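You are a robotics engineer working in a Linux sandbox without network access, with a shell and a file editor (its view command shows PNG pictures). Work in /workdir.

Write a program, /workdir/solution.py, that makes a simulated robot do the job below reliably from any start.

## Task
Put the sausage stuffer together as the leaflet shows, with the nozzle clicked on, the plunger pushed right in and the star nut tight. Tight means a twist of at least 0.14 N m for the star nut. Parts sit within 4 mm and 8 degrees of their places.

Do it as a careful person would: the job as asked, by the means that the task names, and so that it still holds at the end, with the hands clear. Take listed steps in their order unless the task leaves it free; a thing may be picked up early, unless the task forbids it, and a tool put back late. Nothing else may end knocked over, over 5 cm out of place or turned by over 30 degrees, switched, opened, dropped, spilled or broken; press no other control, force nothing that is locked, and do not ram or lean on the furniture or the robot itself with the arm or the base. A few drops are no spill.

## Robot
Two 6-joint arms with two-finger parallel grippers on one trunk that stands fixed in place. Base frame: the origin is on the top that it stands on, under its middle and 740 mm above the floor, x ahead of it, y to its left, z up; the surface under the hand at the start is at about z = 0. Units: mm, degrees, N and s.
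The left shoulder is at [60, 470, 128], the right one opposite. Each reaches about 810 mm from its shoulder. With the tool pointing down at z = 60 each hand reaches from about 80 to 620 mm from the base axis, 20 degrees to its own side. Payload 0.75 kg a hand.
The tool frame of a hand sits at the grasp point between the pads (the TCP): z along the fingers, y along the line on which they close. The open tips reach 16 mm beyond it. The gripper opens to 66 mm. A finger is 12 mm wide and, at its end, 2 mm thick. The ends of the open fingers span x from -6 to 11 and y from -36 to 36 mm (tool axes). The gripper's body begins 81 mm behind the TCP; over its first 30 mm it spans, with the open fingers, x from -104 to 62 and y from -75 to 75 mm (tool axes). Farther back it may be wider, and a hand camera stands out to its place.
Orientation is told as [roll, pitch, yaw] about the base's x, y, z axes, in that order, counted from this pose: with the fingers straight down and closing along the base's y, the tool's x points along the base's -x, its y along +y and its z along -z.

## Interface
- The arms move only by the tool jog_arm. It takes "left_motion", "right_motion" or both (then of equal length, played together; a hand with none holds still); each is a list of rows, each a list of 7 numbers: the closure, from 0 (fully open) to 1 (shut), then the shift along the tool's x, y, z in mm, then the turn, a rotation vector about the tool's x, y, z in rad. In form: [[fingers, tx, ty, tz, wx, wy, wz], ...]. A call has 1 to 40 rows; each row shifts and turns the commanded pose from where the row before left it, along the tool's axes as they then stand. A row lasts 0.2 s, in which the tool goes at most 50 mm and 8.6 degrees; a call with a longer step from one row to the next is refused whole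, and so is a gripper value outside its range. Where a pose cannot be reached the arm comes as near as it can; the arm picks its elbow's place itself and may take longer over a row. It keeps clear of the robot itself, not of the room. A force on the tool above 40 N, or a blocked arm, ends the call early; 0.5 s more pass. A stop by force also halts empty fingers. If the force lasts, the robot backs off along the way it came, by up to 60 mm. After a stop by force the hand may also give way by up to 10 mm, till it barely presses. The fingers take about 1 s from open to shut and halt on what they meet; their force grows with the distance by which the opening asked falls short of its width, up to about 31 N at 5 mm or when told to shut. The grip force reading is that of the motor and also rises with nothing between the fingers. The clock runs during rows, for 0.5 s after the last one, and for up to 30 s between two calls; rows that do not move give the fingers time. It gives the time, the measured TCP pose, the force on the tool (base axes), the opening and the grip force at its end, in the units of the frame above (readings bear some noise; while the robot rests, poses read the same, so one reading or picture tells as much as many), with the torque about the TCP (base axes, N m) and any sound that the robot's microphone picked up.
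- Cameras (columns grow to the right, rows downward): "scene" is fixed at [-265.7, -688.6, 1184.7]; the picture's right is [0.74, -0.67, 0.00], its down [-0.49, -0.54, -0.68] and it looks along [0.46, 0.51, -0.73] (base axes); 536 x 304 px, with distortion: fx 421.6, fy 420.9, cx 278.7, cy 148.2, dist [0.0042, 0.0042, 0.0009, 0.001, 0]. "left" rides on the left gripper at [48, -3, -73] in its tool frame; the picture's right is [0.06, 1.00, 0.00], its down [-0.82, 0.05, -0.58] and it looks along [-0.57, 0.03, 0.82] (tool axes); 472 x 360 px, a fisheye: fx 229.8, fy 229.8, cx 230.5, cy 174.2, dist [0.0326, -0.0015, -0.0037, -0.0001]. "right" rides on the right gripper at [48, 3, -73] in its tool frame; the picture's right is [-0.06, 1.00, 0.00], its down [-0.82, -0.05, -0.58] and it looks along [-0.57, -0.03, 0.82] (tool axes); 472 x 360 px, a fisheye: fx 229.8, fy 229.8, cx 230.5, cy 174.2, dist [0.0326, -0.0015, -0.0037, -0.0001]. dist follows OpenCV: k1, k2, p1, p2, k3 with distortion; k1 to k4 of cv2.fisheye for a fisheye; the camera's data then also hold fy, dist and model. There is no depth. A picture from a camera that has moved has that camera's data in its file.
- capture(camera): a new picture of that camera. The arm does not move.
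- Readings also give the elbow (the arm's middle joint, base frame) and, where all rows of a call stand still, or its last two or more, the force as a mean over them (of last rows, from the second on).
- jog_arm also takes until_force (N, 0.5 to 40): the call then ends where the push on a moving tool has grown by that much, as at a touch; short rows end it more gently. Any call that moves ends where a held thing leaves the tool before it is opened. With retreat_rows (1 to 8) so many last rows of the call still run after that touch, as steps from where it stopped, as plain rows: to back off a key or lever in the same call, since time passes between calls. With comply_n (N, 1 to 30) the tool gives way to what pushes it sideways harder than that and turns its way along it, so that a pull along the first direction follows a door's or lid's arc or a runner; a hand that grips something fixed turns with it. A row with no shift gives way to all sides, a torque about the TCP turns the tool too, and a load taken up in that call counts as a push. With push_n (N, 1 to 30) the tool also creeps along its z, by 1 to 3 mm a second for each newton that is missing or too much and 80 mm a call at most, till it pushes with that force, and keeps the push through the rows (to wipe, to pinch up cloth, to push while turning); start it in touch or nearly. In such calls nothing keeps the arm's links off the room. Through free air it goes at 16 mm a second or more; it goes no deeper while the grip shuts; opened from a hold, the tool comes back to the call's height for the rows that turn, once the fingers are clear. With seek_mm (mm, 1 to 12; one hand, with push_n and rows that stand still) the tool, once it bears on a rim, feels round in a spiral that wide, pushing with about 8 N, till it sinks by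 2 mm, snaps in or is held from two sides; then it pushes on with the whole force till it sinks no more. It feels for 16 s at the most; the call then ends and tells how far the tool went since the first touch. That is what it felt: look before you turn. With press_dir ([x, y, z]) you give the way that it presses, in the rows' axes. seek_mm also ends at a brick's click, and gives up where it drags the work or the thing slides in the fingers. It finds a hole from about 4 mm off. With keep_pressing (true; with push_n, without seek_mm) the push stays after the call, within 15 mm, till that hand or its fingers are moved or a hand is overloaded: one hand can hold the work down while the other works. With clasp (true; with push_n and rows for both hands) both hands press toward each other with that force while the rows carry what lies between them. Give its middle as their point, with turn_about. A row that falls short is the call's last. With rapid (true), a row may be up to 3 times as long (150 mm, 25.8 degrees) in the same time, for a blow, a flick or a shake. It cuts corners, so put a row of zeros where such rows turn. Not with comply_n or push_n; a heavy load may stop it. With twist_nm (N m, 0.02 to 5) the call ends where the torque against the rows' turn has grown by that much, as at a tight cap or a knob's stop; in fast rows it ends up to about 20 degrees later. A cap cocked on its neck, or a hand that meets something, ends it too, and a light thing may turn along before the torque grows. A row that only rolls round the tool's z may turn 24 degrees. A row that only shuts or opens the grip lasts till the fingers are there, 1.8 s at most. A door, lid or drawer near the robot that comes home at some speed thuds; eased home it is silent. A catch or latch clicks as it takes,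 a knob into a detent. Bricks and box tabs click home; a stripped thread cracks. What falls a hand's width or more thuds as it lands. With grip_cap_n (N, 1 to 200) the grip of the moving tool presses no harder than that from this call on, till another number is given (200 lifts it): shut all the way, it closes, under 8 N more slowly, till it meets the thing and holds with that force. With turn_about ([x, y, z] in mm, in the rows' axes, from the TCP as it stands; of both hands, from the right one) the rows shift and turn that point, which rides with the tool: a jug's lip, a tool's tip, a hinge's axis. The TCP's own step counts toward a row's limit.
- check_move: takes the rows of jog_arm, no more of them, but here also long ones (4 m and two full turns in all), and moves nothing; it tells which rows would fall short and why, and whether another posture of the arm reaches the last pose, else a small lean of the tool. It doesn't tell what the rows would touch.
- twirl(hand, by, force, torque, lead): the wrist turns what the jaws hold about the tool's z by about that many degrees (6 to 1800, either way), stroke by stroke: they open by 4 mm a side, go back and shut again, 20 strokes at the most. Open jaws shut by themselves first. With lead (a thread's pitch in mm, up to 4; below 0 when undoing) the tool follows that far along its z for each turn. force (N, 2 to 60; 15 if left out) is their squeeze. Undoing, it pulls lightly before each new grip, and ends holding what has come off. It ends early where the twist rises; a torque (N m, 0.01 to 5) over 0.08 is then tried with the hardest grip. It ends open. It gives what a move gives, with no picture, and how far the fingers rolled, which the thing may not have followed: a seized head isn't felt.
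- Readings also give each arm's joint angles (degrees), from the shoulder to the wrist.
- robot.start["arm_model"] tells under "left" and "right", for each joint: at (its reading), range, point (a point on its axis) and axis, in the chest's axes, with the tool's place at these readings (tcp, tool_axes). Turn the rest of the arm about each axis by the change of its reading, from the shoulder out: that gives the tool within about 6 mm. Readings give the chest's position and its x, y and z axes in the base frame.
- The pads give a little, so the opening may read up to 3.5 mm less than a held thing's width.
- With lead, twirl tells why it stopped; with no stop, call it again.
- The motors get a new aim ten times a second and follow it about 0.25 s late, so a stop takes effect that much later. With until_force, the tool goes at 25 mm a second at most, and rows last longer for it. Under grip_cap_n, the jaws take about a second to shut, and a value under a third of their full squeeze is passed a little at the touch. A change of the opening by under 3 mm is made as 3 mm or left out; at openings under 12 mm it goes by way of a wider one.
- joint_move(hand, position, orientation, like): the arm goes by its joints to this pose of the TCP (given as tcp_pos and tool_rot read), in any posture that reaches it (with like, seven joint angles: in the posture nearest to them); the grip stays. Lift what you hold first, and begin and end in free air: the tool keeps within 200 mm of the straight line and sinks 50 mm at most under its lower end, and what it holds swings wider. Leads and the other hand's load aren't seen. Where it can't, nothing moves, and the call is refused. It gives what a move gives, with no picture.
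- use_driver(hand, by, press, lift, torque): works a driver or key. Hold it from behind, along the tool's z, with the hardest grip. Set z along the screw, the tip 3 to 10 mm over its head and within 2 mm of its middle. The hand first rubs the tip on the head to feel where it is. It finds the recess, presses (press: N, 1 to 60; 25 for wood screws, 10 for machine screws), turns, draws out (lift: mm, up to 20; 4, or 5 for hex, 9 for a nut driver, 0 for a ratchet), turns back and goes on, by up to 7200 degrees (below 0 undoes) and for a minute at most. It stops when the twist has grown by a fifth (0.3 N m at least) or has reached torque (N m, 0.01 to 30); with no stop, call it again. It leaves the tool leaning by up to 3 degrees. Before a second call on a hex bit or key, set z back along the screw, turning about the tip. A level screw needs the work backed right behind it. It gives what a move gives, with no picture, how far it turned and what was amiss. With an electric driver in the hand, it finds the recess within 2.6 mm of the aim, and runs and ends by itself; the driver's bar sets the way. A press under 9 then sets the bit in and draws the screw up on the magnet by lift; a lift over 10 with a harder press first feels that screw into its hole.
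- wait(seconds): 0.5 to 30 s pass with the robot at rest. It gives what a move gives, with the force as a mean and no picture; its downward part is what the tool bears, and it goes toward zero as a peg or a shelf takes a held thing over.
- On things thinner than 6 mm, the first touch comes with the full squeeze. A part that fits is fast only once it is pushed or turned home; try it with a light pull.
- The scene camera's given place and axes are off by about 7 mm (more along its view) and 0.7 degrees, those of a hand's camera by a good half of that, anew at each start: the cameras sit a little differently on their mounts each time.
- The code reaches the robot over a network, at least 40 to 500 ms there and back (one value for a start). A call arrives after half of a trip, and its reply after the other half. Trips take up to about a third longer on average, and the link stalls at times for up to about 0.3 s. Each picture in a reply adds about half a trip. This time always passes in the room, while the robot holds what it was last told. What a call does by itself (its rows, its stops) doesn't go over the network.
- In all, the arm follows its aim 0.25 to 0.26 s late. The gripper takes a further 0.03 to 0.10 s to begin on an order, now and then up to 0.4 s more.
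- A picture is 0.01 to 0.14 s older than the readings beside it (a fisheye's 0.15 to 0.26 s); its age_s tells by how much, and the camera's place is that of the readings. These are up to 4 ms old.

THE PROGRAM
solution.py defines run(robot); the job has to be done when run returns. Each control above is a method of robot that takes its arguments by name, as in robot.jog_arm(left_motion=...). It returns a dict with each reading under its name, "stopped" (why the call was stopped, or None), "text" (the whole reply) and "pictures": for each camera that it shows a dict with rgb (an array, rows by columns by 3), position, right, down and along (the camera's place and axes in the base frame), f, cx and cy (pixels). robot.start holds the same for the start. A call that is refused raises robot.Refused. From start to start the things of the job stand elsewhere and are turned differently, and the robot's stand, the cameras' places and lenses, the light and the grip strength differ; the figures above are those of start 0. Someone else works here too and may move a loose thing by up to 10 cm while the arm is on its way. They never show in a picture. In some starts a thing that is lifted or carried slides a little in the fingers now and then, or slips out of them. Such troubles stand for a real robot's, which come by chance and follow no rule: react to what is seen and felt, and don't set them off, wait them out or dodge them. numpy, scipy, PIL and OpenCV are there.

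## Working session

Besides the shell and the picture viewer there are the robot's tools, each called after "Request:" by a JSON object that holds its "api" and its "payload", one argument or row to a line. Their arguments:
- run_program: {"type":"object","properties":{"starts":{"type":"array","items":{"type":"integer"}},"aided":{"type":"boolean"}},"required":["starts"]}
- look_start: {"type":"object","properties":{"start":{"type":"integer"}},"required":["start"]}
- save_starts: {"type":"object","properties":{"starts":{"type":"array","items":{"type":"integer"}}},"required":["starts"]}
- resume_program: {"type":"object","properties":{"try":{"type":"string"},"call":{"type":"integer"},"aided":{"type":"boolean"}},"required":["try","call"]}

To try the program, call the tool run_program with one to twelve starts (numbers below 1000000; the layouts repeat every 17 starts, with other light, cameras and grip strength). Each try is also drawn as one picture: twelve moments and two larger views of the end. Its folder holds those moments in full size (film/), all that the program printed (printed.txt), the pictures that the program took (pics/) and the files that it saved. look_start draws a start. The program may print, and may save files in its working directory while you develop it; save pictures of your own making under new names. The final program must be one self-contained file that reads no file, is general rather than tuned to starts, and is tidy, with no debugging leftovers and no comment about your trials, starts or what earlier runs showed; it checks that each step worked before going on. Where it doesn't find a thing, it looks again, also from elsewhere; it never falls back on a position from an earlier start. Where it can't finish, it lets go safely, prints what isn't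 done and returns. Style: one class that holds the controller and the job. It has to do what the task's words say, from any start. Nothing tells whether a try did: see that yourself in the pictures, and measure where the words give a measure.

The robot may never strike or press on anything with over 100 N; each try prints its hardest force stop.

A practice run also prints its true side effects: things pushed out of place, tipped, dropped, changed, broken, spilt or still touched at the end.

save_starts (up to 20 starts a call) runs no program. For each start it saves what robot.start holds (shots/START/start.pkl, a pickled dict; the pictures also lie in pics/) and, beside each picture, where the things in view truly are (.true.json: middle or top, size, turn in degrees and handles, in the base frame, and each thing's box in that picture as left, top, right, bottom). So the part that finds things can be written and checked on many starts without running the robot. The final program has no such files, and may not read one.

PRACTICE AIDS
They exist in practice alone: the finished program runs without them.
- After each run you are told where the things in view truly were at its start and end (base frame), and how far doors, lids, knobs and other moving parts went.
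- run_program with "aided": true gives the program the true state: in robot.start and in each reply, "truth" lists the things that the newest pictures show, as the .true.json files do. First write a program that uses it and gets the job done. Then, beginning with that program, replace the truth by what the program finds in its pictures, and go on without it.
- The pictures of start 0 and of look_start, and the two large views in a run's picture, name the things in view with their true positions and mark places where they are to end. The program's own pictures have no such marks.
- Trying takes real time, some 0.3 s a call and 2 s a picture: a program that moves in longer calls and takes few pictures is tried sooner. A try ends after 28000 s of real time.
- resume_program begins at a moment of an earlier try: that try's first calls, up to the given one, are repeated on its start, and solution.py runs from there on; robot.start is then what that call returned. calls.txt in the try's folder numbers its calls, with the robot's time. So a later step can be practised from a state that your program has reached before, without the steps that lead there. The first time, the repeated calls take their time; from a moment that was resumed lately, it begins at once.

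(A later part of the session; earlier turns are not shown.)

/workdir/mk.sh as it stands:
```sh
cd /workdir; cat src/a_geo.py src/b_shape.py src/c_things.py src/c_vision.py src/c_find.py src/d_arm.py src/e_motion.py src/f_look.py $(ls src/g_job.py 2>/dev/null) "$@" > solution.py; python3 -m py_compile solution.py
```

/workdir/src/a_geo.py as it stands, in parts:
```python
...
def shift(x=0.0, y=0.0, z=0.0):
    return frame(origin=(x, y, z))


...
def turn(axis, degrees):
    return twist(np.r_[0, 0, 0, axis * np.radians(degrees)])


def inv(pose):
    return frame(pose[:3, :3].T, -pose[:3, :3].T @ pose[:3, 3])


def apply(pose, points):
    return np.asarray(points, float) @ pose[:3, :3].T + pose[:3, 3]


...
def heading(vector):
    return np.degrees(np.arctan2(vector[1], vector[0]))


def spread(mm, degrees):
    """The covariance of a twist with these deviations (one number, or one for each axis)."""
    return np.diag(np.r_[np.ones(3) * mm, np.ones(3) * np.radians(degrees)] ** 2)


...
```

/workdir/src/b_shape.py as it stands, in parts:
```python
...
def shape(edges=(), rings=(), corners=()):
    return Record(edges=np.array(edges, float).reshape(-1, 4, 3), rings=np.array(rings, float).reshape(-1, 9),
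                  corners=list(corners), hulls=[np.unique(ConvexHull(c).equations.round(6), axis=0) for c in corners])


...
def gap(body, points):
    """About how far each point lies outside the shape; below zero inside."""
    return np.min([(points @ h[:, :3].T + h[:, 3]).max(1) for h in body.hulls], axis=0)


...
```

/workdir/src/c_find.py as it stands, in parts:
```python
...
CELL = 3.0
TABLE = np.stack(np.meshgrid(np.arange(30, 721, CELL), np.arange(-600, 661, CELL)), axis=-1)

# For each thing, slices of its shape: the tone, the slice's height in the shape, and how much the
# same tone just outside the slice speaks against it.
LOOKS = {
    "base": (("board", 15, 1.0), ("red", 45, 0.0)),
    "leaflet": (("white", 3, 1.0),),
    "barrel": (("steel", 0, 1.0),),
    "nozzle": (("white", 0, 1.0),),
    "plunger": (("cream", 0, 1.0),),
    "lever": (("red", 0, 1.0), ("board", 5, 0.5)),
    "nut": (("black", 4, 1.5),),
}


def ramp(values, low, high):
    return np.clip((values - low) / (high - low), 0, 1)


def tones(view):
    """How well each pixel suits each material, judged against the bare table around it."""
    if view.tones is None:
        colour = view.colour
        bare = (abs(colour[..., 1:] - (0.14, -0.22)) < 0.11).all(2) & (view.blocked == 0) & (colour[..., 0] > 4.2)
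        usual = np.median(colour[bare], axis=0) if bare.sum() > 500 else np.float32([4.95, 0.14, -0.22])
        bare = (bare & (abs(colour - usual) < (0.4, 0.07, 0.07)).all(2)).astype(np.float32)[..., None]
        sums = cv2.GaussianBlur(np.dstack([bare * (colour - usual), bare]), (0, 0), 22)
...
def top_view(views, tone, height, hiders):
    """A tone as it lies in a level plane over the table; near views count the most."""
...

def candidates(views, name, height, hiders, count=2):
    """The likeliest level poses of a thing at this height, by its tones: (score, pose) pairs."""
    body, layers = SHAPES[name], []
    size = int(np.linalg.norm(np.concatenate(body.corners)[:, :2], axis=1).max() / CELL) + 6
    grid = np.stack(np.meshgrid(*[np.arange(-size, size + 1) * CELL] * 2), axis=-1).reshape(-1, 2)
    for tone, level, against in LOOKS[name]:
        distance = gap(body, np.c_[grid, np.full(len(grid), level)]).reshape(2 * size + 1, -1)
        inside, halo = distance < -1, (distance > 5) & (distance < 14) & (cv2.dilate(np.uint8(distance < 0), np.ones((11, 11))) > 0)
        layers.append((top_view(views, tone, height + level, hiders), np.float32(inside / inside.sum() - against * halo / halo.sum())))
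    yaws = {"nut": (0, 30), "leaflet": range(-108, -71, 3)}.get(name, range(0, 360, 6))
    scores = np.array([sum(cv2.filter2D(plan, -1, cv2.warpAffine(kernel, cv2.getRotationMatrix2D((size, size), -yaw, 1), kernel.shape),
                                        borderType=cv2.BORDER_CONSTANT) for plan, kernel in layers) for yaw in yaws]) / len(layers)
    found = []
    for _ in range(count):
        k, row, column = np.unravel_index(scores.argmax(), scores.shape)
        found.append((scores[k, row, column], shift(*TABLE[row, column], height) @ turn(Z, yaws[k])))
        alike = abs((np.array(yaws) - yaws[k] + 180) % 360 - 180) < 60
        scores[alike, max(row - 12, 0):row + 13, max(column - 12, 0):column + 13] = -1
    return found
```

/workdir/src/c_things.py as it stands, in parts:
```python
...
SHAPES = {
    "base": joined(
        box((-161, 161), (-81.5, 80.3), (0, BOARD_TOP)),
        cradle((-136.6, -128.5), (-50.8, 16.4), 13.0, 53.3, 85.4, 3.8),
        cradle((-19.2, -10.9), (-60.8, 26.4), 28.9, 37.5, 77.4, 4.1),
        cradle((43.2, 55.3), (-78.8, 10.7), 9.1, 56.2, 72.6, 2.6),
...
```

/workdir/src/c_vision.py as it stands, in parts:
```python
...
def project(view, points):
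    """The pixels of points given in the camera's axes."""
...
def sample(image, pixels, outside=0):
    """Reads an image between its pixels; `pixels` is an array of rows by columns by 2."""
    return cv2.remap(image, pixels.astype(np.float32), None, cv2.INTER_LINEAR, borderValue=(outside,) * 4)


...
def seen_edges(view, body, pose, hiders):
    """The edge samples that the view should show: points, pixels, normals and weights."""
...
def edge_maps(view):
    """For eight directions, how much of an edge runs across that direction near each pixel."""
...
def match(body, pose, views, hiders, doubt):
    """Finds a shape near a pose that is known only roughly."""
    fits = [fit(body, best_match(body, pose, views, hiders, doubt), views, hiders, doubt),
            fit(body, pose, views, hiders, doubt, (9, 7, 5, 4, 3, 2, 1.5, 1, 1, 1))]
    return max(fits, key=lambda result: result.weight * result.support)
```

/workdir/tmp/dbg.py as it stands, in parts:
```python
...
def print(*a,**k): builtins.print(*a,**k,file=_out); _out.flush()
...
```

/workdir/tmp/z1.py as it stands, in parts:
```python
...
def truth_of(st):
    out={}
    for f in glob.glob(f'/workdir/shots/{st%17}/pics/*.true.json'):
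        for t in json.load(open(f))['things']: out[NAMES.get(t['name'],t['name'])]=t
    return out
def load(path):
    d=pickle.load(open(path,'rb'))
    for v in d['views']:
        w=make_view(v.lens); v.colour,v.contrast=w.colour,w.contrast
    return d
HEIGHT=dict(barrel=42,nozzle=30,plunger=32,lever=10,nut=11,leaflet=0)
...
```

View /workdir/tmp/a.png

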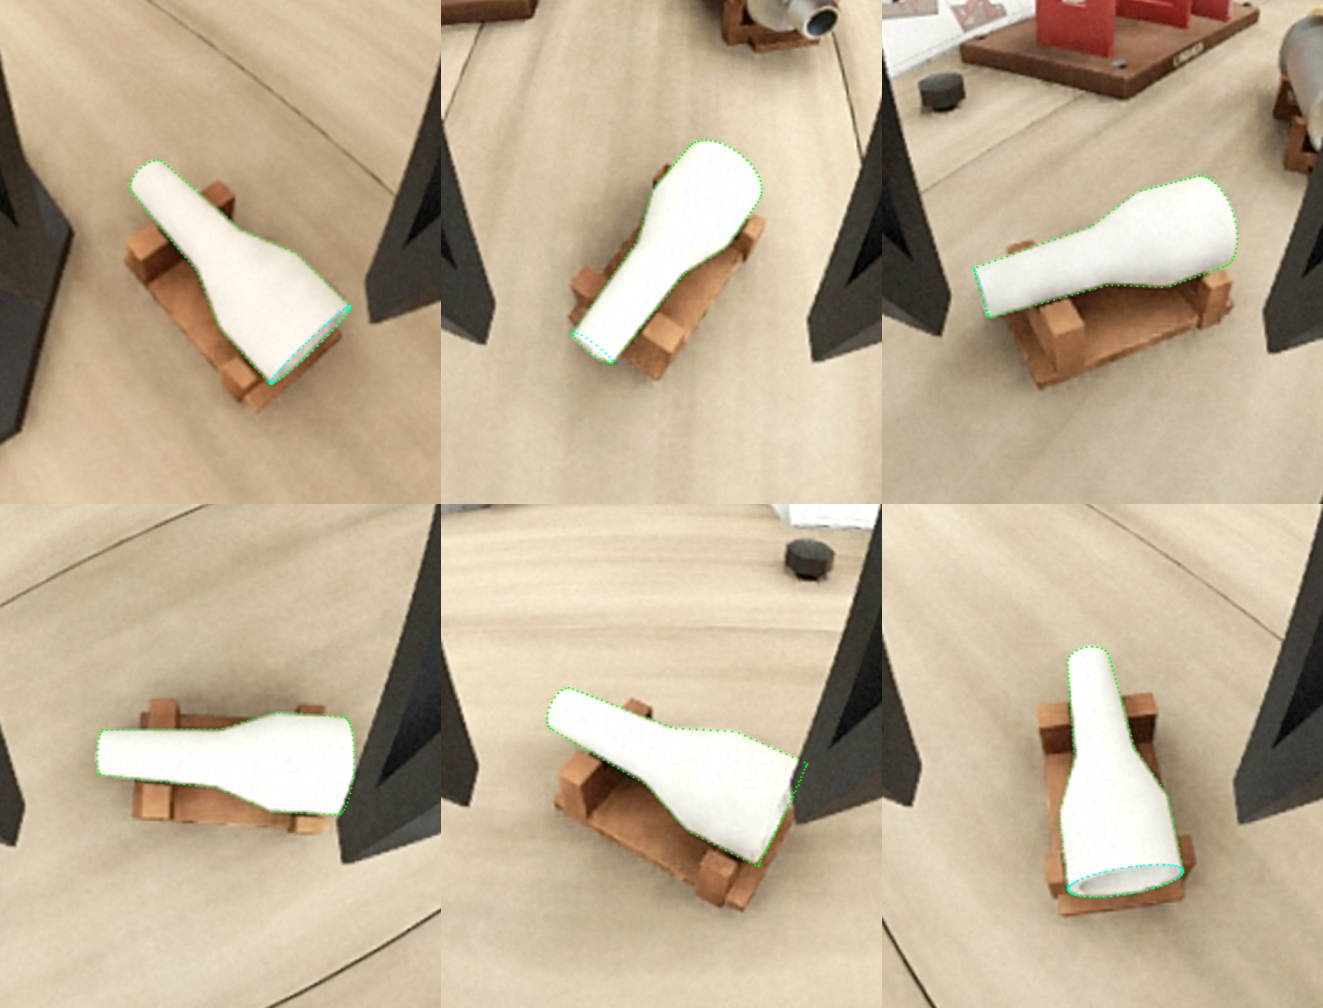

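```bash
cd /workdir; python3 - <<'EOF'
import pickle
d=pickle.load(open('shots/0/start.pkl','rb'))
print({k:v for k,v in d.items() if k not in('pictures','arm_model')}.keys())
print(d['text'][-600:])
for j in d['arm_model']['left']['joints'] if 'joints' in d['arm_model']['left'] else d['arm_model']['left']: print(j)
EOF
ls runs/013_start2; head -30 runs/013_start2/calls.txt | cut -c1-200; cat runs/013_start2/printed.txt | head -30
```

```text
dict_keys(['stopped', 'text', 'time_s', 'left_tcp_pos', 'left_tool_rot', 'left_force', 'left_torque', 'left_grip_width', 'left_finger_force', 'left_joint angles', 'left_elbow', 'right_tcp_pos', 'right_tool_rot', 'right_force', 'right_torque', 'right_grip_width', 'right_finger_force', 'right_joint angles', 'right_elbow', 'chest position', 'chest axes'])
_rot: [0.8, 0.6, -0.1]
left_force: [-0.6, 0.1, 0.6]
left_torque: [-0.01, -0.03, -0.02]
left_grip_width: 65.9
left_finger_force: 0.1
left_joint angles: [50.1, 6.0, 0.0, 78.2, 0.0, 96.8, 49.9]
left_elbow: [118.0, 401.0, 420.0]
right_tcp_pos: [340.4, -94.4, 250.0]
right_tool_rot: [-0.8, 0.6, 0.2]
right_force: [0.5, 0.4, 0.1]
right_torque: [-0.02, 0.04, 0.0]
right_grip_width: 65.9
right_finger_force: 0.1
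right_joint angles: [53.2, 25.3, 0.0, 50.1, 0.0, 105.7, 53.0]
right_elbow: [169.0, -324.0, 374.1]
chest position: [-0.0, 0.2, 128.1]
chest axes: [[1.0, 0.0, 0.0], [0.0, 1.0, 0.0], [0.0, 0.0, 1.0]]
at
range
point
axis
slides
tcp
tool_axes
calls.txt
dbg.txt
film
film.png
log.pkl
pics
printed.txt
solution.py
1 2.2 s jog_arm
2 3.4 s jog_arm
3 7.2 s jog_arm
4 8.2 s wait
5 8.4 s capture
6 11.3 s jog_arm
7 12.3 s wait
8 12.4 s capture
9 15.3 s jog_arm
10 16.3 s wait
11 16.6 s capture
12 20.9 s jog_arm
13 22.0 s wait
14 22.1 s capture
15 24.1 s jog_arm
16 25.2 s wait
17 25.2 s capture
18 28.9 s jog_arm
19 30.0 s wait
20 30.1 s capture
21 31.3 s jog_arm
22 34.1 s jog_arm
23 35.3 s jog_arm
24 36.4 s wait
25 36.4 s capture
26 37.5 s jog_arm
27 42.1 s jog_arm
28 43.1 s wait
29 43.2 s capture
30 47.1 s jog_arm
```

```bash
cd /workdir; cat > tmp/z3.py <<'EOF'
exec(open('/workdir/tmp/z1.py').read().split("if __name__")[0])
def spot(views,name,hid):
    res=[]
    for score,pose in candidates(views,name,HEIGHT[name],hid,4):
        if score<.3: continue
        view=max(views,key=lambda v: seen_edges(v,SHAPES[name],pose,hid).weights.sum())
        view.slack=np.zeros((6,6))
        if seen_edges(view,SHAPES[name],pose,hid).weights.sum()<5: continue
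        f=match(SHAPES[name],pose,[view],hid,DOUBT[name]); f.score=score; f.view=view; res.append(f)
    return res
DOUBT=dict(barrel=spread((16,5,4),(.1,1.5,4)),nozzle=spread((5,4,4),(.1,2,4)),plunger=spread((16,4,4),(2,1.5,3)),lever=spread((20,4,5),(6,2,3)),nut=spread((4,4,4),(1,1,20)),leaflet=spread((10,5,2),(1,1,2)))
for path in sorted(glob.glob('/workdir/runs/01[23]_start*/log.pkl')):
    st=int(path.split('start')[1].split('/')[0]); d=load(path); tr=truth_of(st)
    sv=[v for v in d['views'] if getattr(v,'tag','')=='survey']
    hid=[(SHAPES['base'],d['places']['base'])]
    print('start',st)
    for name in ('leaflet','barrel','nozzle','plunger','lever','nut'):
        t0=time.time()
        views=d['views'] if name=='leaflet' else sv
        c=spot(views,name,hid)
        t=tr.get(name)
        print('  %-7s'%name,t and '%d,%d %d'%(*t['centre'][:2],t['yaw']),' | '.join('%.2f s%.2f w%d (%d,%d,%d) %d'%(f.score,f.support,f.weight,*f.pose[:3,3],heading(f.pose[:,0])) for f in sorted(c,key=lambda f:-f.support*f.score)[:3]),'%.1fs'%(time.time()-t0))
EOF
python3 tmp/z3.py
```

```text
start 0
  leaflet 703,117 -89 0.33 s0.92 w70 (605,117,3) -89 | 0.39 s0.71 w71 (608,119,-1) -88 | 0.32 s0.78 w68 (603,118,4) -90 4.3s
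  barrel  273,259 10 0.59 s0.66 w125 (272,258,37) -80 | 0.56 s0.58 w101 (277,232,39) 98 | 0.49 s0.64 w115 (272,259,37) -79 1.4s
  nozzle  446,379 -141 0.92 s0.93 w42 (444,378,31) -121 | 0.64 s0.50 w22 (438,381,24) 57 | 0.48 s0.47 w16 (600,286,26) -84 1.1s
  plunger 308,-132 -83 0.71 s0.80 w104 (305,-133,30) -83 | 0.59 s0.83 w108 (304,-131,27) -83 | 0.57 s0.57 w83 (308,-155,31) 96 1.3s
  lever   570,-306 -90 0.74 s0.73 w86 (568,-305,3) -93 | 0.77 s0.68 w79 (571,-307,0) 89 | 0.61 s0.60 w67 (565,-319,9) 92 1.7s
  nut     448,276 154 0.92 s0.74 w24 (447,276,9) 1 | 0.34 s0.42 w9 (699,-65,0) -22 | 0.34 s0.38 w7 (49,-75,17) 32 0.6s
start 12
  leaflet 644,251 -81 0.44 s0.91 w92 (551,245,-2) -80 | 0.37 s0.88 w64 (548,244,-1) -81 | 0.36 s0.66 w58 (544,247,0) -79 4.1s
  barrel  249,262 19 0.74 s0.59 w99 (243,266,37) -71 | 0.69 s0.43 w65 (249,242,43) 109 | 0.56 s0.29 w37 (518,-567,48) 166 1.4s
  nozzle  404,423 -115 0.94 s0.83 w43 (396,426,32) -94 | 0.64 s0.43 w20 (389,428,19) 81 | 0.56 s0.39 w15 (514,402,28) -71 1.0s
  plunger 230,51 -72 0.66 s0.86 w106 (226,53,31) -71 | 0.45 s0.86 w105 (227,57,26) -70 | 0.51 s0.60 w73 (229,44,30) 108 1.2s
  lever   469,-169 -135 0.68 s0.91 w122 (471,-163,2) -134 | 0.63 s0.92 w123 (472,-162,0) -134 | 0.60 s0.72 w99 (471,-162,0) 46 1.6s
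  nut     472,357 23 0.92 s0.78 w23 (465,361,6) -5 | 0.48 s0.59 w15 (717,219,13) -17 | 0.41 s0.43 w7 (32,-70,15) 31 0.6s
start 13
  leaflet 617,65 -96 0.35 s0.66 w74 (683,58,-3) -96 | 0.40 s0.30 w29 (682,127,0) -91 | 0.37 s0.31 w38 (675,174,-1) -94 4.4s
  barrel  168,149 14 0.74 s0.65 w120 (164,151,38) -75 | 0.56 s0.65 w120 (164,151,38) -75 | 0.73 s0.45 w72 (170,126,40) 104 1.5s
  nozzle  329,360 -129 0.89 s0.87 w41 (322,363,31) -108 | 0.63 s0.47 w22 (328,359,29) 73 | 0.55 s0.41 w12 (601,-140,27) 4 1.2s
  plunger 204,-159 -117 0.69 s0.87 w159 (203,-157,32) -116 | 0.54 s0.87 w159 (203,-157,32) -116 | 0.56 s0.65 w122 (192,-180,31) 63 1.2s
  lever   454,-303 -104 0.73 s0.91 w152 (455,-295,1) -103 | 0.71 s0.92 w152 (456,-295,0) -103 | 0.62 s0.91 w152 (455,-295,1) -103 1.5s
  nut     366,203 171 0.85 s0.73 w21 (361,207,9) 9 | 0.32 s0.45 w12 (87,69,8) 29 | 0.33 s0.45 w7 (45,-74,8) 32 0.5s
start 15
  leaflet 601,15 -90 0.39 s0.83 w64 (501,15,2) -91 | 0.47 s0.65 w73 (504,17,1) -90 | 0.36 s0.46 w46 (675,11,-2) -90 4.3s
  barrel  192,80 -22 0.72 s0.67 w116 (191,78,38) -112 | 0.69 s0.38 w67 (187,61,48) 68 | 0.68 s0.22 w15 (708,-324,50) -92 1.4s
  nozzle  136,237 -80 0.88 s0.89 w41 (136,237,31) -60 | 0.63 s0.41 w19 (137,235,33) 104 | 0.67 s0.37 w15 (535,-178,32) -166 1.0s
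  plunger 120,-192 -66 0.58 s0.81 w120 (116,-192,30) -66 | 0.46 s0.81 w120 (116,-192,30) -67 | 0.49 s0.62 w103 (126,-213,34) 113 1.3s
  lever   467,-201 87 0.65 s0.87 w124 (465,-202,-1) 86 | 0.69 s0.81 w116 (464,-202,0) 85 | 0.70 s0.71 w98 (464,-202,3) -94 1.8s
  nut     440,162 42 0.70 s0.76 w19 (441,156,8) 5 | 0.43 s0.42 w11 (43,-66,8) -3 | 0.41 s0.41 w10 (703,-139,10) -28 0.7s
start 2
  leaflet 691,198 -92 0.37 s0.88 w91 (599,205,0) -92 | 0.44 s0.72 w88 (598,208,1) -91 | 0.38 s0.80 w84 (596,201,2) -90 4.3s
  barrel  192,253 30 0.75 s0.65 w121 (194,252,40) -59 | 0.72 s0.50 w94 (207,229,42) 120 | 0.52 s0.64 w119 (194,252,41) -59 1.4s
  nozzle  327,401 -75 0.94 s0.96 w44 (328,399,31) -54 | 0.64 s0.43 w19 (327,398,25) 110 | 0.53 s0.38 w10 (691,113,22) -99 1.0s
  plunger 279,-96 -53 0.75 s0.80 w97 (280,-97,31) -52 | 0.56 s0.85 w77 (297,-115,26) 127 | 0.54 s0.69 w76 (281,-106,35) -52 1.3s
  lever   455,-230 -106 0.74 s0.91 w135 (454,-231,4) -105 | 0.73 s0.90 w136 (454,-231,5) -105 | 0.71 s0.68 w105 (456,-233,-7) 75 2.0s
  nut     550,393 -100 0.86 s0.81 w25 (546,394,11) -2 | 0.33 s0.40 w9 (48,-71,14) 75 | 0.35 s0.27 w6 (40,560,11) 3 0.7s
start 4
  leaflet 608,157 -90 0.48 s0.82 w94 (515,166,0) -85 | 0.41 s0.82 w94 (513,166,0) -85 | 0.40 s0.70 w59 (514,166,0) -89 4.1s
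  barrel  100,159 22 0.63 s0.60 w81 (102,160,38) -67 | 0.60 s0.42 w32 (702,421,54) -89 | 0.68 s0.25 w19 (711,-301,50) 92 1.5s
  nozzle  195,370 -108 0.94 s0.83 w42 (194,370,31) -87 | 0.65 s0.43 w20 (188,365,22) 91 | 0.58 s0.41 w17 (511,331,28) -82 1.1s
  plunger 123,-172 -117 0.68 s0.78 w142 (127,-168,31) -117 | 0.57 s0.77 w117 (114,-193,31) 61 | 0.52 s0.81 w149 (127,-170,36) -117 1.4s
  lever   394,-205 -175 0.68 s0.86 w134 (396,-198,0) -174 | 0.69 s0.73 w103 (393,-197,-3) 4 | 0.55 s0.72 w102 (393,-198,-2) 3 1.8s
  nut     376,300 18 0.94 s0.89 w26 (376,305,13) -10 | 0.34 s0.58 w14 (684,78,8) 30 | 0.33 s0.47 w12 (55,-69,20) 40 0.5s
start 5
  leaflet 589,257 -82 0.46 s0.85 w122 (501,253,0) -80 | 0.39 s0.85 w122 (503,254,-2) -80 | 0.41 s0.62 w66 (660,292,-5) -79 4.6s
  barrel  147,215 33 0.72 s0.61 w111 (152,220,37) -56 | 0.68 s0.48 w76 (152,221,35) 122 | 0.69 s0.42 w45 (523,-587,47) -174 1.6s
  nozzle  243,424 -145 0.91 s0.92 w44 (246,428,31) -125 | 0.63 s0.45 w19 (241,431,23) 52 | 0.55 s0.45 w19 (483,365,27) 90 1.1s
  plunger 250,-101 -94 0.72 s0.67 w108 (254,-97,31) -93 | 0.63 s0.66 w108 (254,-97,31) -93 | 0.60 s0.51 w84 (251,-123,35) 85 1.2s
  lever   415,-196 88 0.68 s0.91 w106 (421,-191,2) 88 | 0.73 s0.76 w88 (419,-191,12) -91 | 0.61 s0.70 w75 (421,-180,8) -91 1.5s
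  nut     377,412 -124 0.95 s0.71 w21 (379,417,9) 3 | 0.57 s0.71 w19 (652,224,11) -25 | 0.33 s0.55 w14 (59,-72,19) 14 0.5s
start 7
  leaflet None 0.44 s0.75 w109 (553,177,0) -91 | 0.36 s0.76 w111 (554,176,0) -91 | 0.36 s0.74 w108 (552,177,0) -91 3.9s
  barrel  227,212 33 0.55 s0.61 w120 (226,215,39) -56 | 0.52 s0.44 w81 (226,215,35) 122 | 0.55 s0.27 w29 (549,-571,34) 164 1.4s
  nozzle  463,399 -146 0.92 s0.90 w45 (461,401,30) -125 | 0.63 s0.46 w21 (453,402,28) 52 | 0.56 s0.45 w18 (553,338,28) -83 1.0s
  plunger 199,-20 -66 0.59 s0.79 w108 (200,-18,30) -65 | 0.45 s0.79 w109 (200,-17,29) -65 | 0.52 s0.58 w78 (207,-23,17) 113 1.3s
  lever   431,-126 -136 0.46 s0.71 w65 (425,-123,4) 49 | 0.42 s0.76 w73 (428,-112,8) -136 | 0.38 s0.67 w47 (468,-72,1) -132 1.7s
  nut     547,420 -43 0.87 s0.71 w22 (548,422,3) -6 | 0.38 s0.45 w13 (479,-553,11) 24 | 0.37 s0.44 w7 (98,90,16) -19 0.6s
start 9
  leaflet 682,111 -86 0.44 s0.93 w85 (603,110,0) -84 | 0.37 s0.91 w83 (603,110,0) -84 | 0.36 s0.79 w101 (597,114,-2) -84 3.8s
  barrel  285,239 5 0.72 s0.63 w120 (291,244,38) -84 | 0.68 s0.53 w93 (294,219,41) 95 | 0.54 s0.63 w120 (292,245,39) -84 1.2s
  nozzle  459,365 -113 0.94 s0.95 w40 (463,370,31) -92 | 0.65 s0.40 w16 (455,369,27) 87 | 0.53 s0.42 w20 (469,327,29) 106 0.8s
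  plunger 244,-76 -96 0.70 s0.68 w105 (251,-71,26) -94 | 0.60 s0.66 w102 (249,-73,33) -95 | 0.56 s0.52 w78 (246,-100,36) 84 1.3s
  lever   491,-247 20 0.68 s0.81 w119 (499,-242,9) 19 | 0.65 s0.84 w124 (498,-243,11) 20 | 0.71 s0.72 w103 (499,-242,10) -160 1.7s
  nut     473,284 -106 0.91 s0.80 w26 (477,290,9) -17 | 0.37 s0.45 w9 (41,578,17) -26 | 0.30 s0.46 w9 (96,41,18) 28 0.6s
```

```bash
cd /workdir; python3 - <<'EOF'
s=open('src/c_find.py').read()
a=s.index('# For each thing, slices'); b=s.index('def ramp')
s=s[:a]+'''# For each thing, slices of its shape: the tone, the slice's height in the shape, and how much the
# same tone just outside the slice speaks against it.
LOOKS = {
    "base": (("board", 15, 1.0), ("red", 45, 0.0)),
    "leaflet": (("white", 3, 1.0), ("white", 60, 0.0)),
    "barrel": (("steel", 0, 1.0),),
    "nozzle": (("white", 0, 1.0),),
    "plunger": (("cream", 0, 1.0),),
    "lever": (("red", 0, 1.0), ("board", 5, 0.5)),
    "nut": (("black", 4, 1.5),),
}
# How far off a pose found by tones alone may be.
ROUGH = {
    "base": spread((6, 6, 12), (3, 3, 2)),
    "leaflet": spread((10, 5, 2), (1, 1, 2)),
    "barrel": spread((16, 5, 5), (0.1, 1.5, 4)),
    "nozzle": spread(5, (0.1, 3, 4)),
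    "plunger": spread((16, 4, 5), (3, 2, 3)),
    "lever": spread((20, 4, 5), (8, 2, 3)),
    "nut": spread(4, (1, 1, 20)),
}


'''+s[b:]
a=s.index('def candidates')
s=s[:a]+'''def section(name, level):
    """A level slice of a thing on a square grid: the grid's points and their distances from the thing."""
    size = int(np.linalg.norm(np.concatenate(SHAPES[name].corners)[:, :2], axis=1).max() / CELL) + 6
    steps = np.arange(-size, size + 1) * CELL
    points = np.stack(np.meshgrid(steps, steps, level), axis=-1)[:, :, 0]
    return points, gap(SHAPES[name], points.reshape(-1, 3)).reshape(points.shape[:2])


def candidates(views, name, height, hiders, count):
    """The likeliest level poses of a thing at this height, by its tones."""
    yaws = np.array({"nut": (0, 30), "leaflet": range(-108, -71, 3)}.get(name, range(0, 360, 6)))
    scores = 0.0
    for tone, level, against in LOOKS[name]:
        distance, plan = section(name, level)[1], top_view(views, tone, height + level, hiders)
        inside, halo = distance < -1, (distance > 5) & (distance < 14) & (cv2.dilate(np.uint8(distance < 0), np.ones((11, 11))) > 0)
        kernel, middle = np.float32(inside / inside.sum() - against * halo / halo.sum()), (len(distance) // 2,) * 2
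        scores = scores + np.array([cv2.filter2D(plan, -1, cv2.warpAffine(kernel, cv2.getRotationMatrix2D(middle, -yaw, 1), kernel.shape),
                                                 borderType=cv2.BORDER_CONSTANT) for yaw in yaws.tolist()]) / len(LOOKS[name])
    found = []
    while len(found) < count and scores.max() > 0.25:
        k, row, column = np.unravel_index(scores.argmax(), scores.shape)
        found.append(shift(*TABLE[row, column], height) @ turn(Z, yaws[k]))
        scores[abs((yaws - yaws[k] + 180) % 360 - 180) < 60, max(row - 12, 0):row + 13, max(column - 12, 0):column + 13] = 0
    return found


def recognise(name, pose, view, hiders, doubt):
    """Matches a thing to one view, whose pose is taken as right; `merit` is zero unless it is there."""
    view = Record(**{**vars(view), "slack": np.zeros((6, 6)), "edge_maps": edge_maps(view), "tones": tones(view)})
    if len(seen_edges(view, SHAPES[name], pose, hiders).points) < 10:
        return Record(pose=pose, merit=0.0, support=0.0, weight=0.0, likeness=0.0)
    found, shares = match(SHAPES[name], pose, [view], hiders, doubt), []
    for tone, level, _ in LOOKS[name]:
        points, distance = section(name, level)
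        pixels = project(view, apply(inv(view.pose) @ found.pose, points[distance < -1]))[None]
        free = sample(view.blocked, pixels, 1) == 0
        shares += [sample(view.tones[tone].astype(np.float32), pixels)[free].mean()] if free.sum() > 5 else []
    found.likeness = np.mean(shares) if shares else 0.0
    found.merit = found.weight * found.support * found.likeness * (found.support > 0.5 and found.likeness > 0.4 and found.weight > 12)
    return found


def search(name, height, views, hiders):
    """The pose in which the views show a thing best, or None."""
    fits = []
    for pose in candidates(views, name, height, hiders, 4):
        view = max(views, key=lambda view: seen_edges(view, SHAPES[name], pose, hiders).weights.sum())
        fits.append(recognise(name, pose, view, hiders, ROUGH[name]))
    return max((found for found in fits if found.merit), key=lambda found: found.merit, default=None)
'''
open('src/c_find.py','w').write(s)
EOF
cat > tmp/z3.py <<'EOF'
exec(open('/workdir/tmp/z1.py').read().split("if __name__")[0])
_r=recognise; ALL=[]
def recognise(*a):
    f=_r(*a); ALL.append(f); return f
for path in sorted(glob.glob('/workdir/runs/01[23]_start*/log.pkl')):
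    st=int(path.split('start')[1].split('/')[0]); d=load(path); tr=truth_of(st)
    sv=[v for v in d['views'] if getattr(v,'tag','')=='survey']
    hid=[(SHAPES['base'],d['places']['base'])]
    print('start',st)
    for name in ('leaflet','barrel','nozzle','plunger','lever','nut'):
        t0=time.time(); ALL.clear()
        views=d['views'] if name=='leaflet' else sv
        c=search(name,HEIGHT[name],views,hid)
        t=tr.get(name)
        print('  %-7s'%name,t and '%d,%d %d'%(*t['centre'][:2],t['yaw']),' | '.join('m%d s%.2f l%.2f (%d,%d) %d'%(f.merit,f.support,f.likeness,*f.pose[:2,3],heading(f.pose[:,0])) for f in sorted(ALL,key=lambda f:-f.merit)[:3] if f.merit))
EOF
python3 tmp/z3.py
```

```text
start 0
  leaflet 703,117 -89 m48 s0.82 l0.83 (611,121) -88
  barrel  273,259 10 m59 s0.66 l0.71 (272,258) -80 | m58 s0.66 l0.71 (272,258) -80 | m40 s0.58 l0.69 (277,232) 99
  nozzle  446,379 -141 m43 s0.93 l1.00 (444,378) -121
  plunger 308,-132 -83 m67 s0.84 l0.74 (304,-131) -83 | m58 s0.80 l0.70 (305,-133) -82 | m33 s0.59 l0.69 (305,-139) 96
  lever   570,-306 -90 m61 s0.74 l0.96 (569,-305) -92 | m59 s0.73 l0.97 (571,-308) 89 | m54 s0.71 l0.96 (568,-322) 91
  nut     448,276 154 m18 s0.74 l1.00 (447,276) 1
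start 12
  leaflet 644,251 -81 m64 s0.91 l0.77 (551,244) -79 | m36 s0.72 l0.74 (564,255) -78
  barrel  249,262 19 m48 s0.59 l0.83 (243,266) -71
  nozzle  404,423 -115 m37 s0.85 l1.00 (396,426) -94
  plunger 230,51 -72 m52 s0.86 l0.58 (227,56) -70 | m52 s0.86 l0.57 (226,53) -71 | m25 s0.61 l0.56 (230,47) 108
  lever   469,-169 -135 m97 s0.93 l0.85 (472,-162) -134 | m78 s0.91 l0.85 (471,-163) -134 | m59 s0.72 l0.84 (470,-163) 46
  nut     472,357 23 m18 s0.78 l1.00 (465,361) -5 | m8 s0.59 l0.98 (717,219) -17
start 13
  leaflet 617,65 -96 m16 s0.54 l0.70 (540,109) -95
  barrel  168,149 14 m70 s0.65 l0.91 (164,151) -75 | m36 s0.51 l0.80 (163,155) 104
  nozzle  329,360 -129 m33 s0.87 l0.92 (322,363) -108
  plunger 204,-159 -117 m115 s0.87 l0.83 (203,-157) -116 | m115 s0.87 l0.83 (203,-157) -116 | m54 s0.64 l0.70 (192,-179) 63
  lever   454,-303 -104 m119 s0.92 l0.85 (456,-295) -103 | m119 s0.92 l0.85 (456,-295) -102 | m118 s0.92 l0.85 (455,-295) -103
  nut     366,203 171 m15 s0.73 l0.98 (361,207) 9
start 15
  leaflet 601,15 -90 m40 s0.65 l0.83 (504,17) -90 | m32 s0.82 l0.62 (503,14) -88 | m27 s0.64 l0.75 (500,17) -89
  barrel  192,80 -22 m68 s0.66 l0.88 (191,79) -112
  nozzle  136,237 -80 m35 s0.89 l0.95 (136,237) -60
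  plunger 120,-192 -66 m68 s0.82 l0.69 (116,-192) -67 | m67 s0.82 l0.69 (116,-192) -66 | m38 s0.65 l0.55 (121,-204) 113
  lever   467,-201 87 m79 s0.81 l0.84 (464,-202) 85 | m76 s0.80 l0.83 (464,-204) 86 | m63 s0.73 l0.86 (465,-202) -94
  nut     440,162 42 m14 s0.76 l0.98 (441,156) 5
start 2
  leaflet 691,198 -92 m55 s0.89 l0.68 (610,203) -88 | m50 s0.72 l0.79 (598,208) -91 | m16 s0.53 l0.64 (565,244) -105
  barrel  192,253 30 m69 s0.65 l0.87 (194,252) -59 | m62 s0.64 l0.88 (194,253) -59 | m40 s0.50 l0.85 (207,229) 120
  nozzle  327,401 -75 m42 s0.96 l1.00 (328,399) -54
  plunger 279,-96 -53 m56 s0.80 l0.73 (280,-97) -52 | m47 s0.84 l0.76 (298,-112) 128 | m35 s0.68 l0.68 (282,-107) -53
  lever   455,-230 -106 m105 s0.91 l0.84 (454,-231) -105 | m85 s0.91 l0.85 (455,-231) -105 | m61 s0.69 l0.84 (456,-233) 75
  nut     550,393 -100 m20 s0.81 l0.97 (546,394) -2
start 4
  leaflet 608,157 -90 m52 s0.82 l0.68 (518,166) -85 | m51 s0.81 l0.68 (511,165) -85 | m27 s0.54 l0.86 (526,157) -85
  barrel  100,159 22 m44 s0.60 l0.91 (102,161) -67
  nozzle  195,370 -108 m39 s0.86 l1.00 (194,370) -87
  plunger 123,-172 -117 m88 s0.80 l0.76 (127,-169) -117 | m67 s0.78 l0.76 (127,-170) -117 | m62 s0.73 l0.76 (114,-188) 62
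  lever   394,-205 -175 m96 s0.87 l0.83 (396,-199) -174 | m58 s0.70 l0.81 (384,-200) 3 | m54 s0.67 l0.81 (385,-202) 4
  nut     376,300 18 m23 s0.89 l1.00 (376,305) -10 | m7 s0.58 l0.93 (684,78) 30
start 5
  leaflet 589,257 -82 m79 s0.85 l0.76 (503,254) -80 | m78 s0.85 l0.76 (501,253) -80
  barrel  147,215 33 m64 s0.61 l0.94 (152,220) -56
  nozzle  243,424 -145 m42 s0.93 l1.00 (245,428) -124
  plunger 250,-101 -94 m61 s0.68 l0.82 (254,-97) -93 | m59 s0.67 l0.82 (253,-96) -93 | m32 s0.53 l0.70 (249,-123) 85
  lever   415,-196 88 m90 s0.91 l0.93 (421,-191) 88 | m64 s0.76 l0.97 (419,-191) -92 | m61 s0.75 l0.96 (419,-191) -91
  nut     377,412 -124 m15 s0.71 l1.00 (379,417) 3 | m13 s0.71 l0.99 (652,224) -25 | m8 s0.55 l1.00 (59,-72) 14
start 7
  leaflet None m62 s0.75 l0.76 (553,177) -91
  barrel  227,212 33 m44 s0.61 l0.60 (226,215) -56
  nozzle  463,399 -146 m40 s0.90 l1.00 (461,401) -125
  plunger 199,-20 -66 m50 s0.79 l0.58 (200,-17) -64 | m50 s0.79 l0.58 (201,-17) -64 | m27 s0.60 l0.57 (208,-24) 113
  lever   431,-126 -136 m48 s0.76 l0.86 (426,-110) -135 | m39 s0.71 l0.85 (425,-123) 49 | m31 s0.73 l0.84 (469,-72) -131
  nut     547,420 -43 m16 s0.71 l1.00 (548,422) -6
start 9
  leaflet 682,111 -86 m69 s0.80 l0.83 (598,114) -84
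  barrel  285,239 5 m60 s0.63 l0.80 (291,244) -84 | m60 s0.63 l0.80 (291,244) -84 | m38 s0.53 l0.77 (294,219) 95
  nozzle  459,365 -113 m38 s0.95 l1.00 (463,371) -92
  plunger 244,-76 -96 m56 s0.68 l0.79 (251,-71) -94 | m50 s0.65 l0.77 (249,-73) -95 | m29 s0.53 l0.68 (245,-100) 83
  lever   491,-247 20 m89 s0.84 l0.86 (498,-243) 20 | m80 s0.81 l0.84 (500,-241) 19 | m65 s0.73 l0.86 (499,-242) -159
  nut     473,284 -106 m20 s0.80 l1.00 (477,290) -17
```

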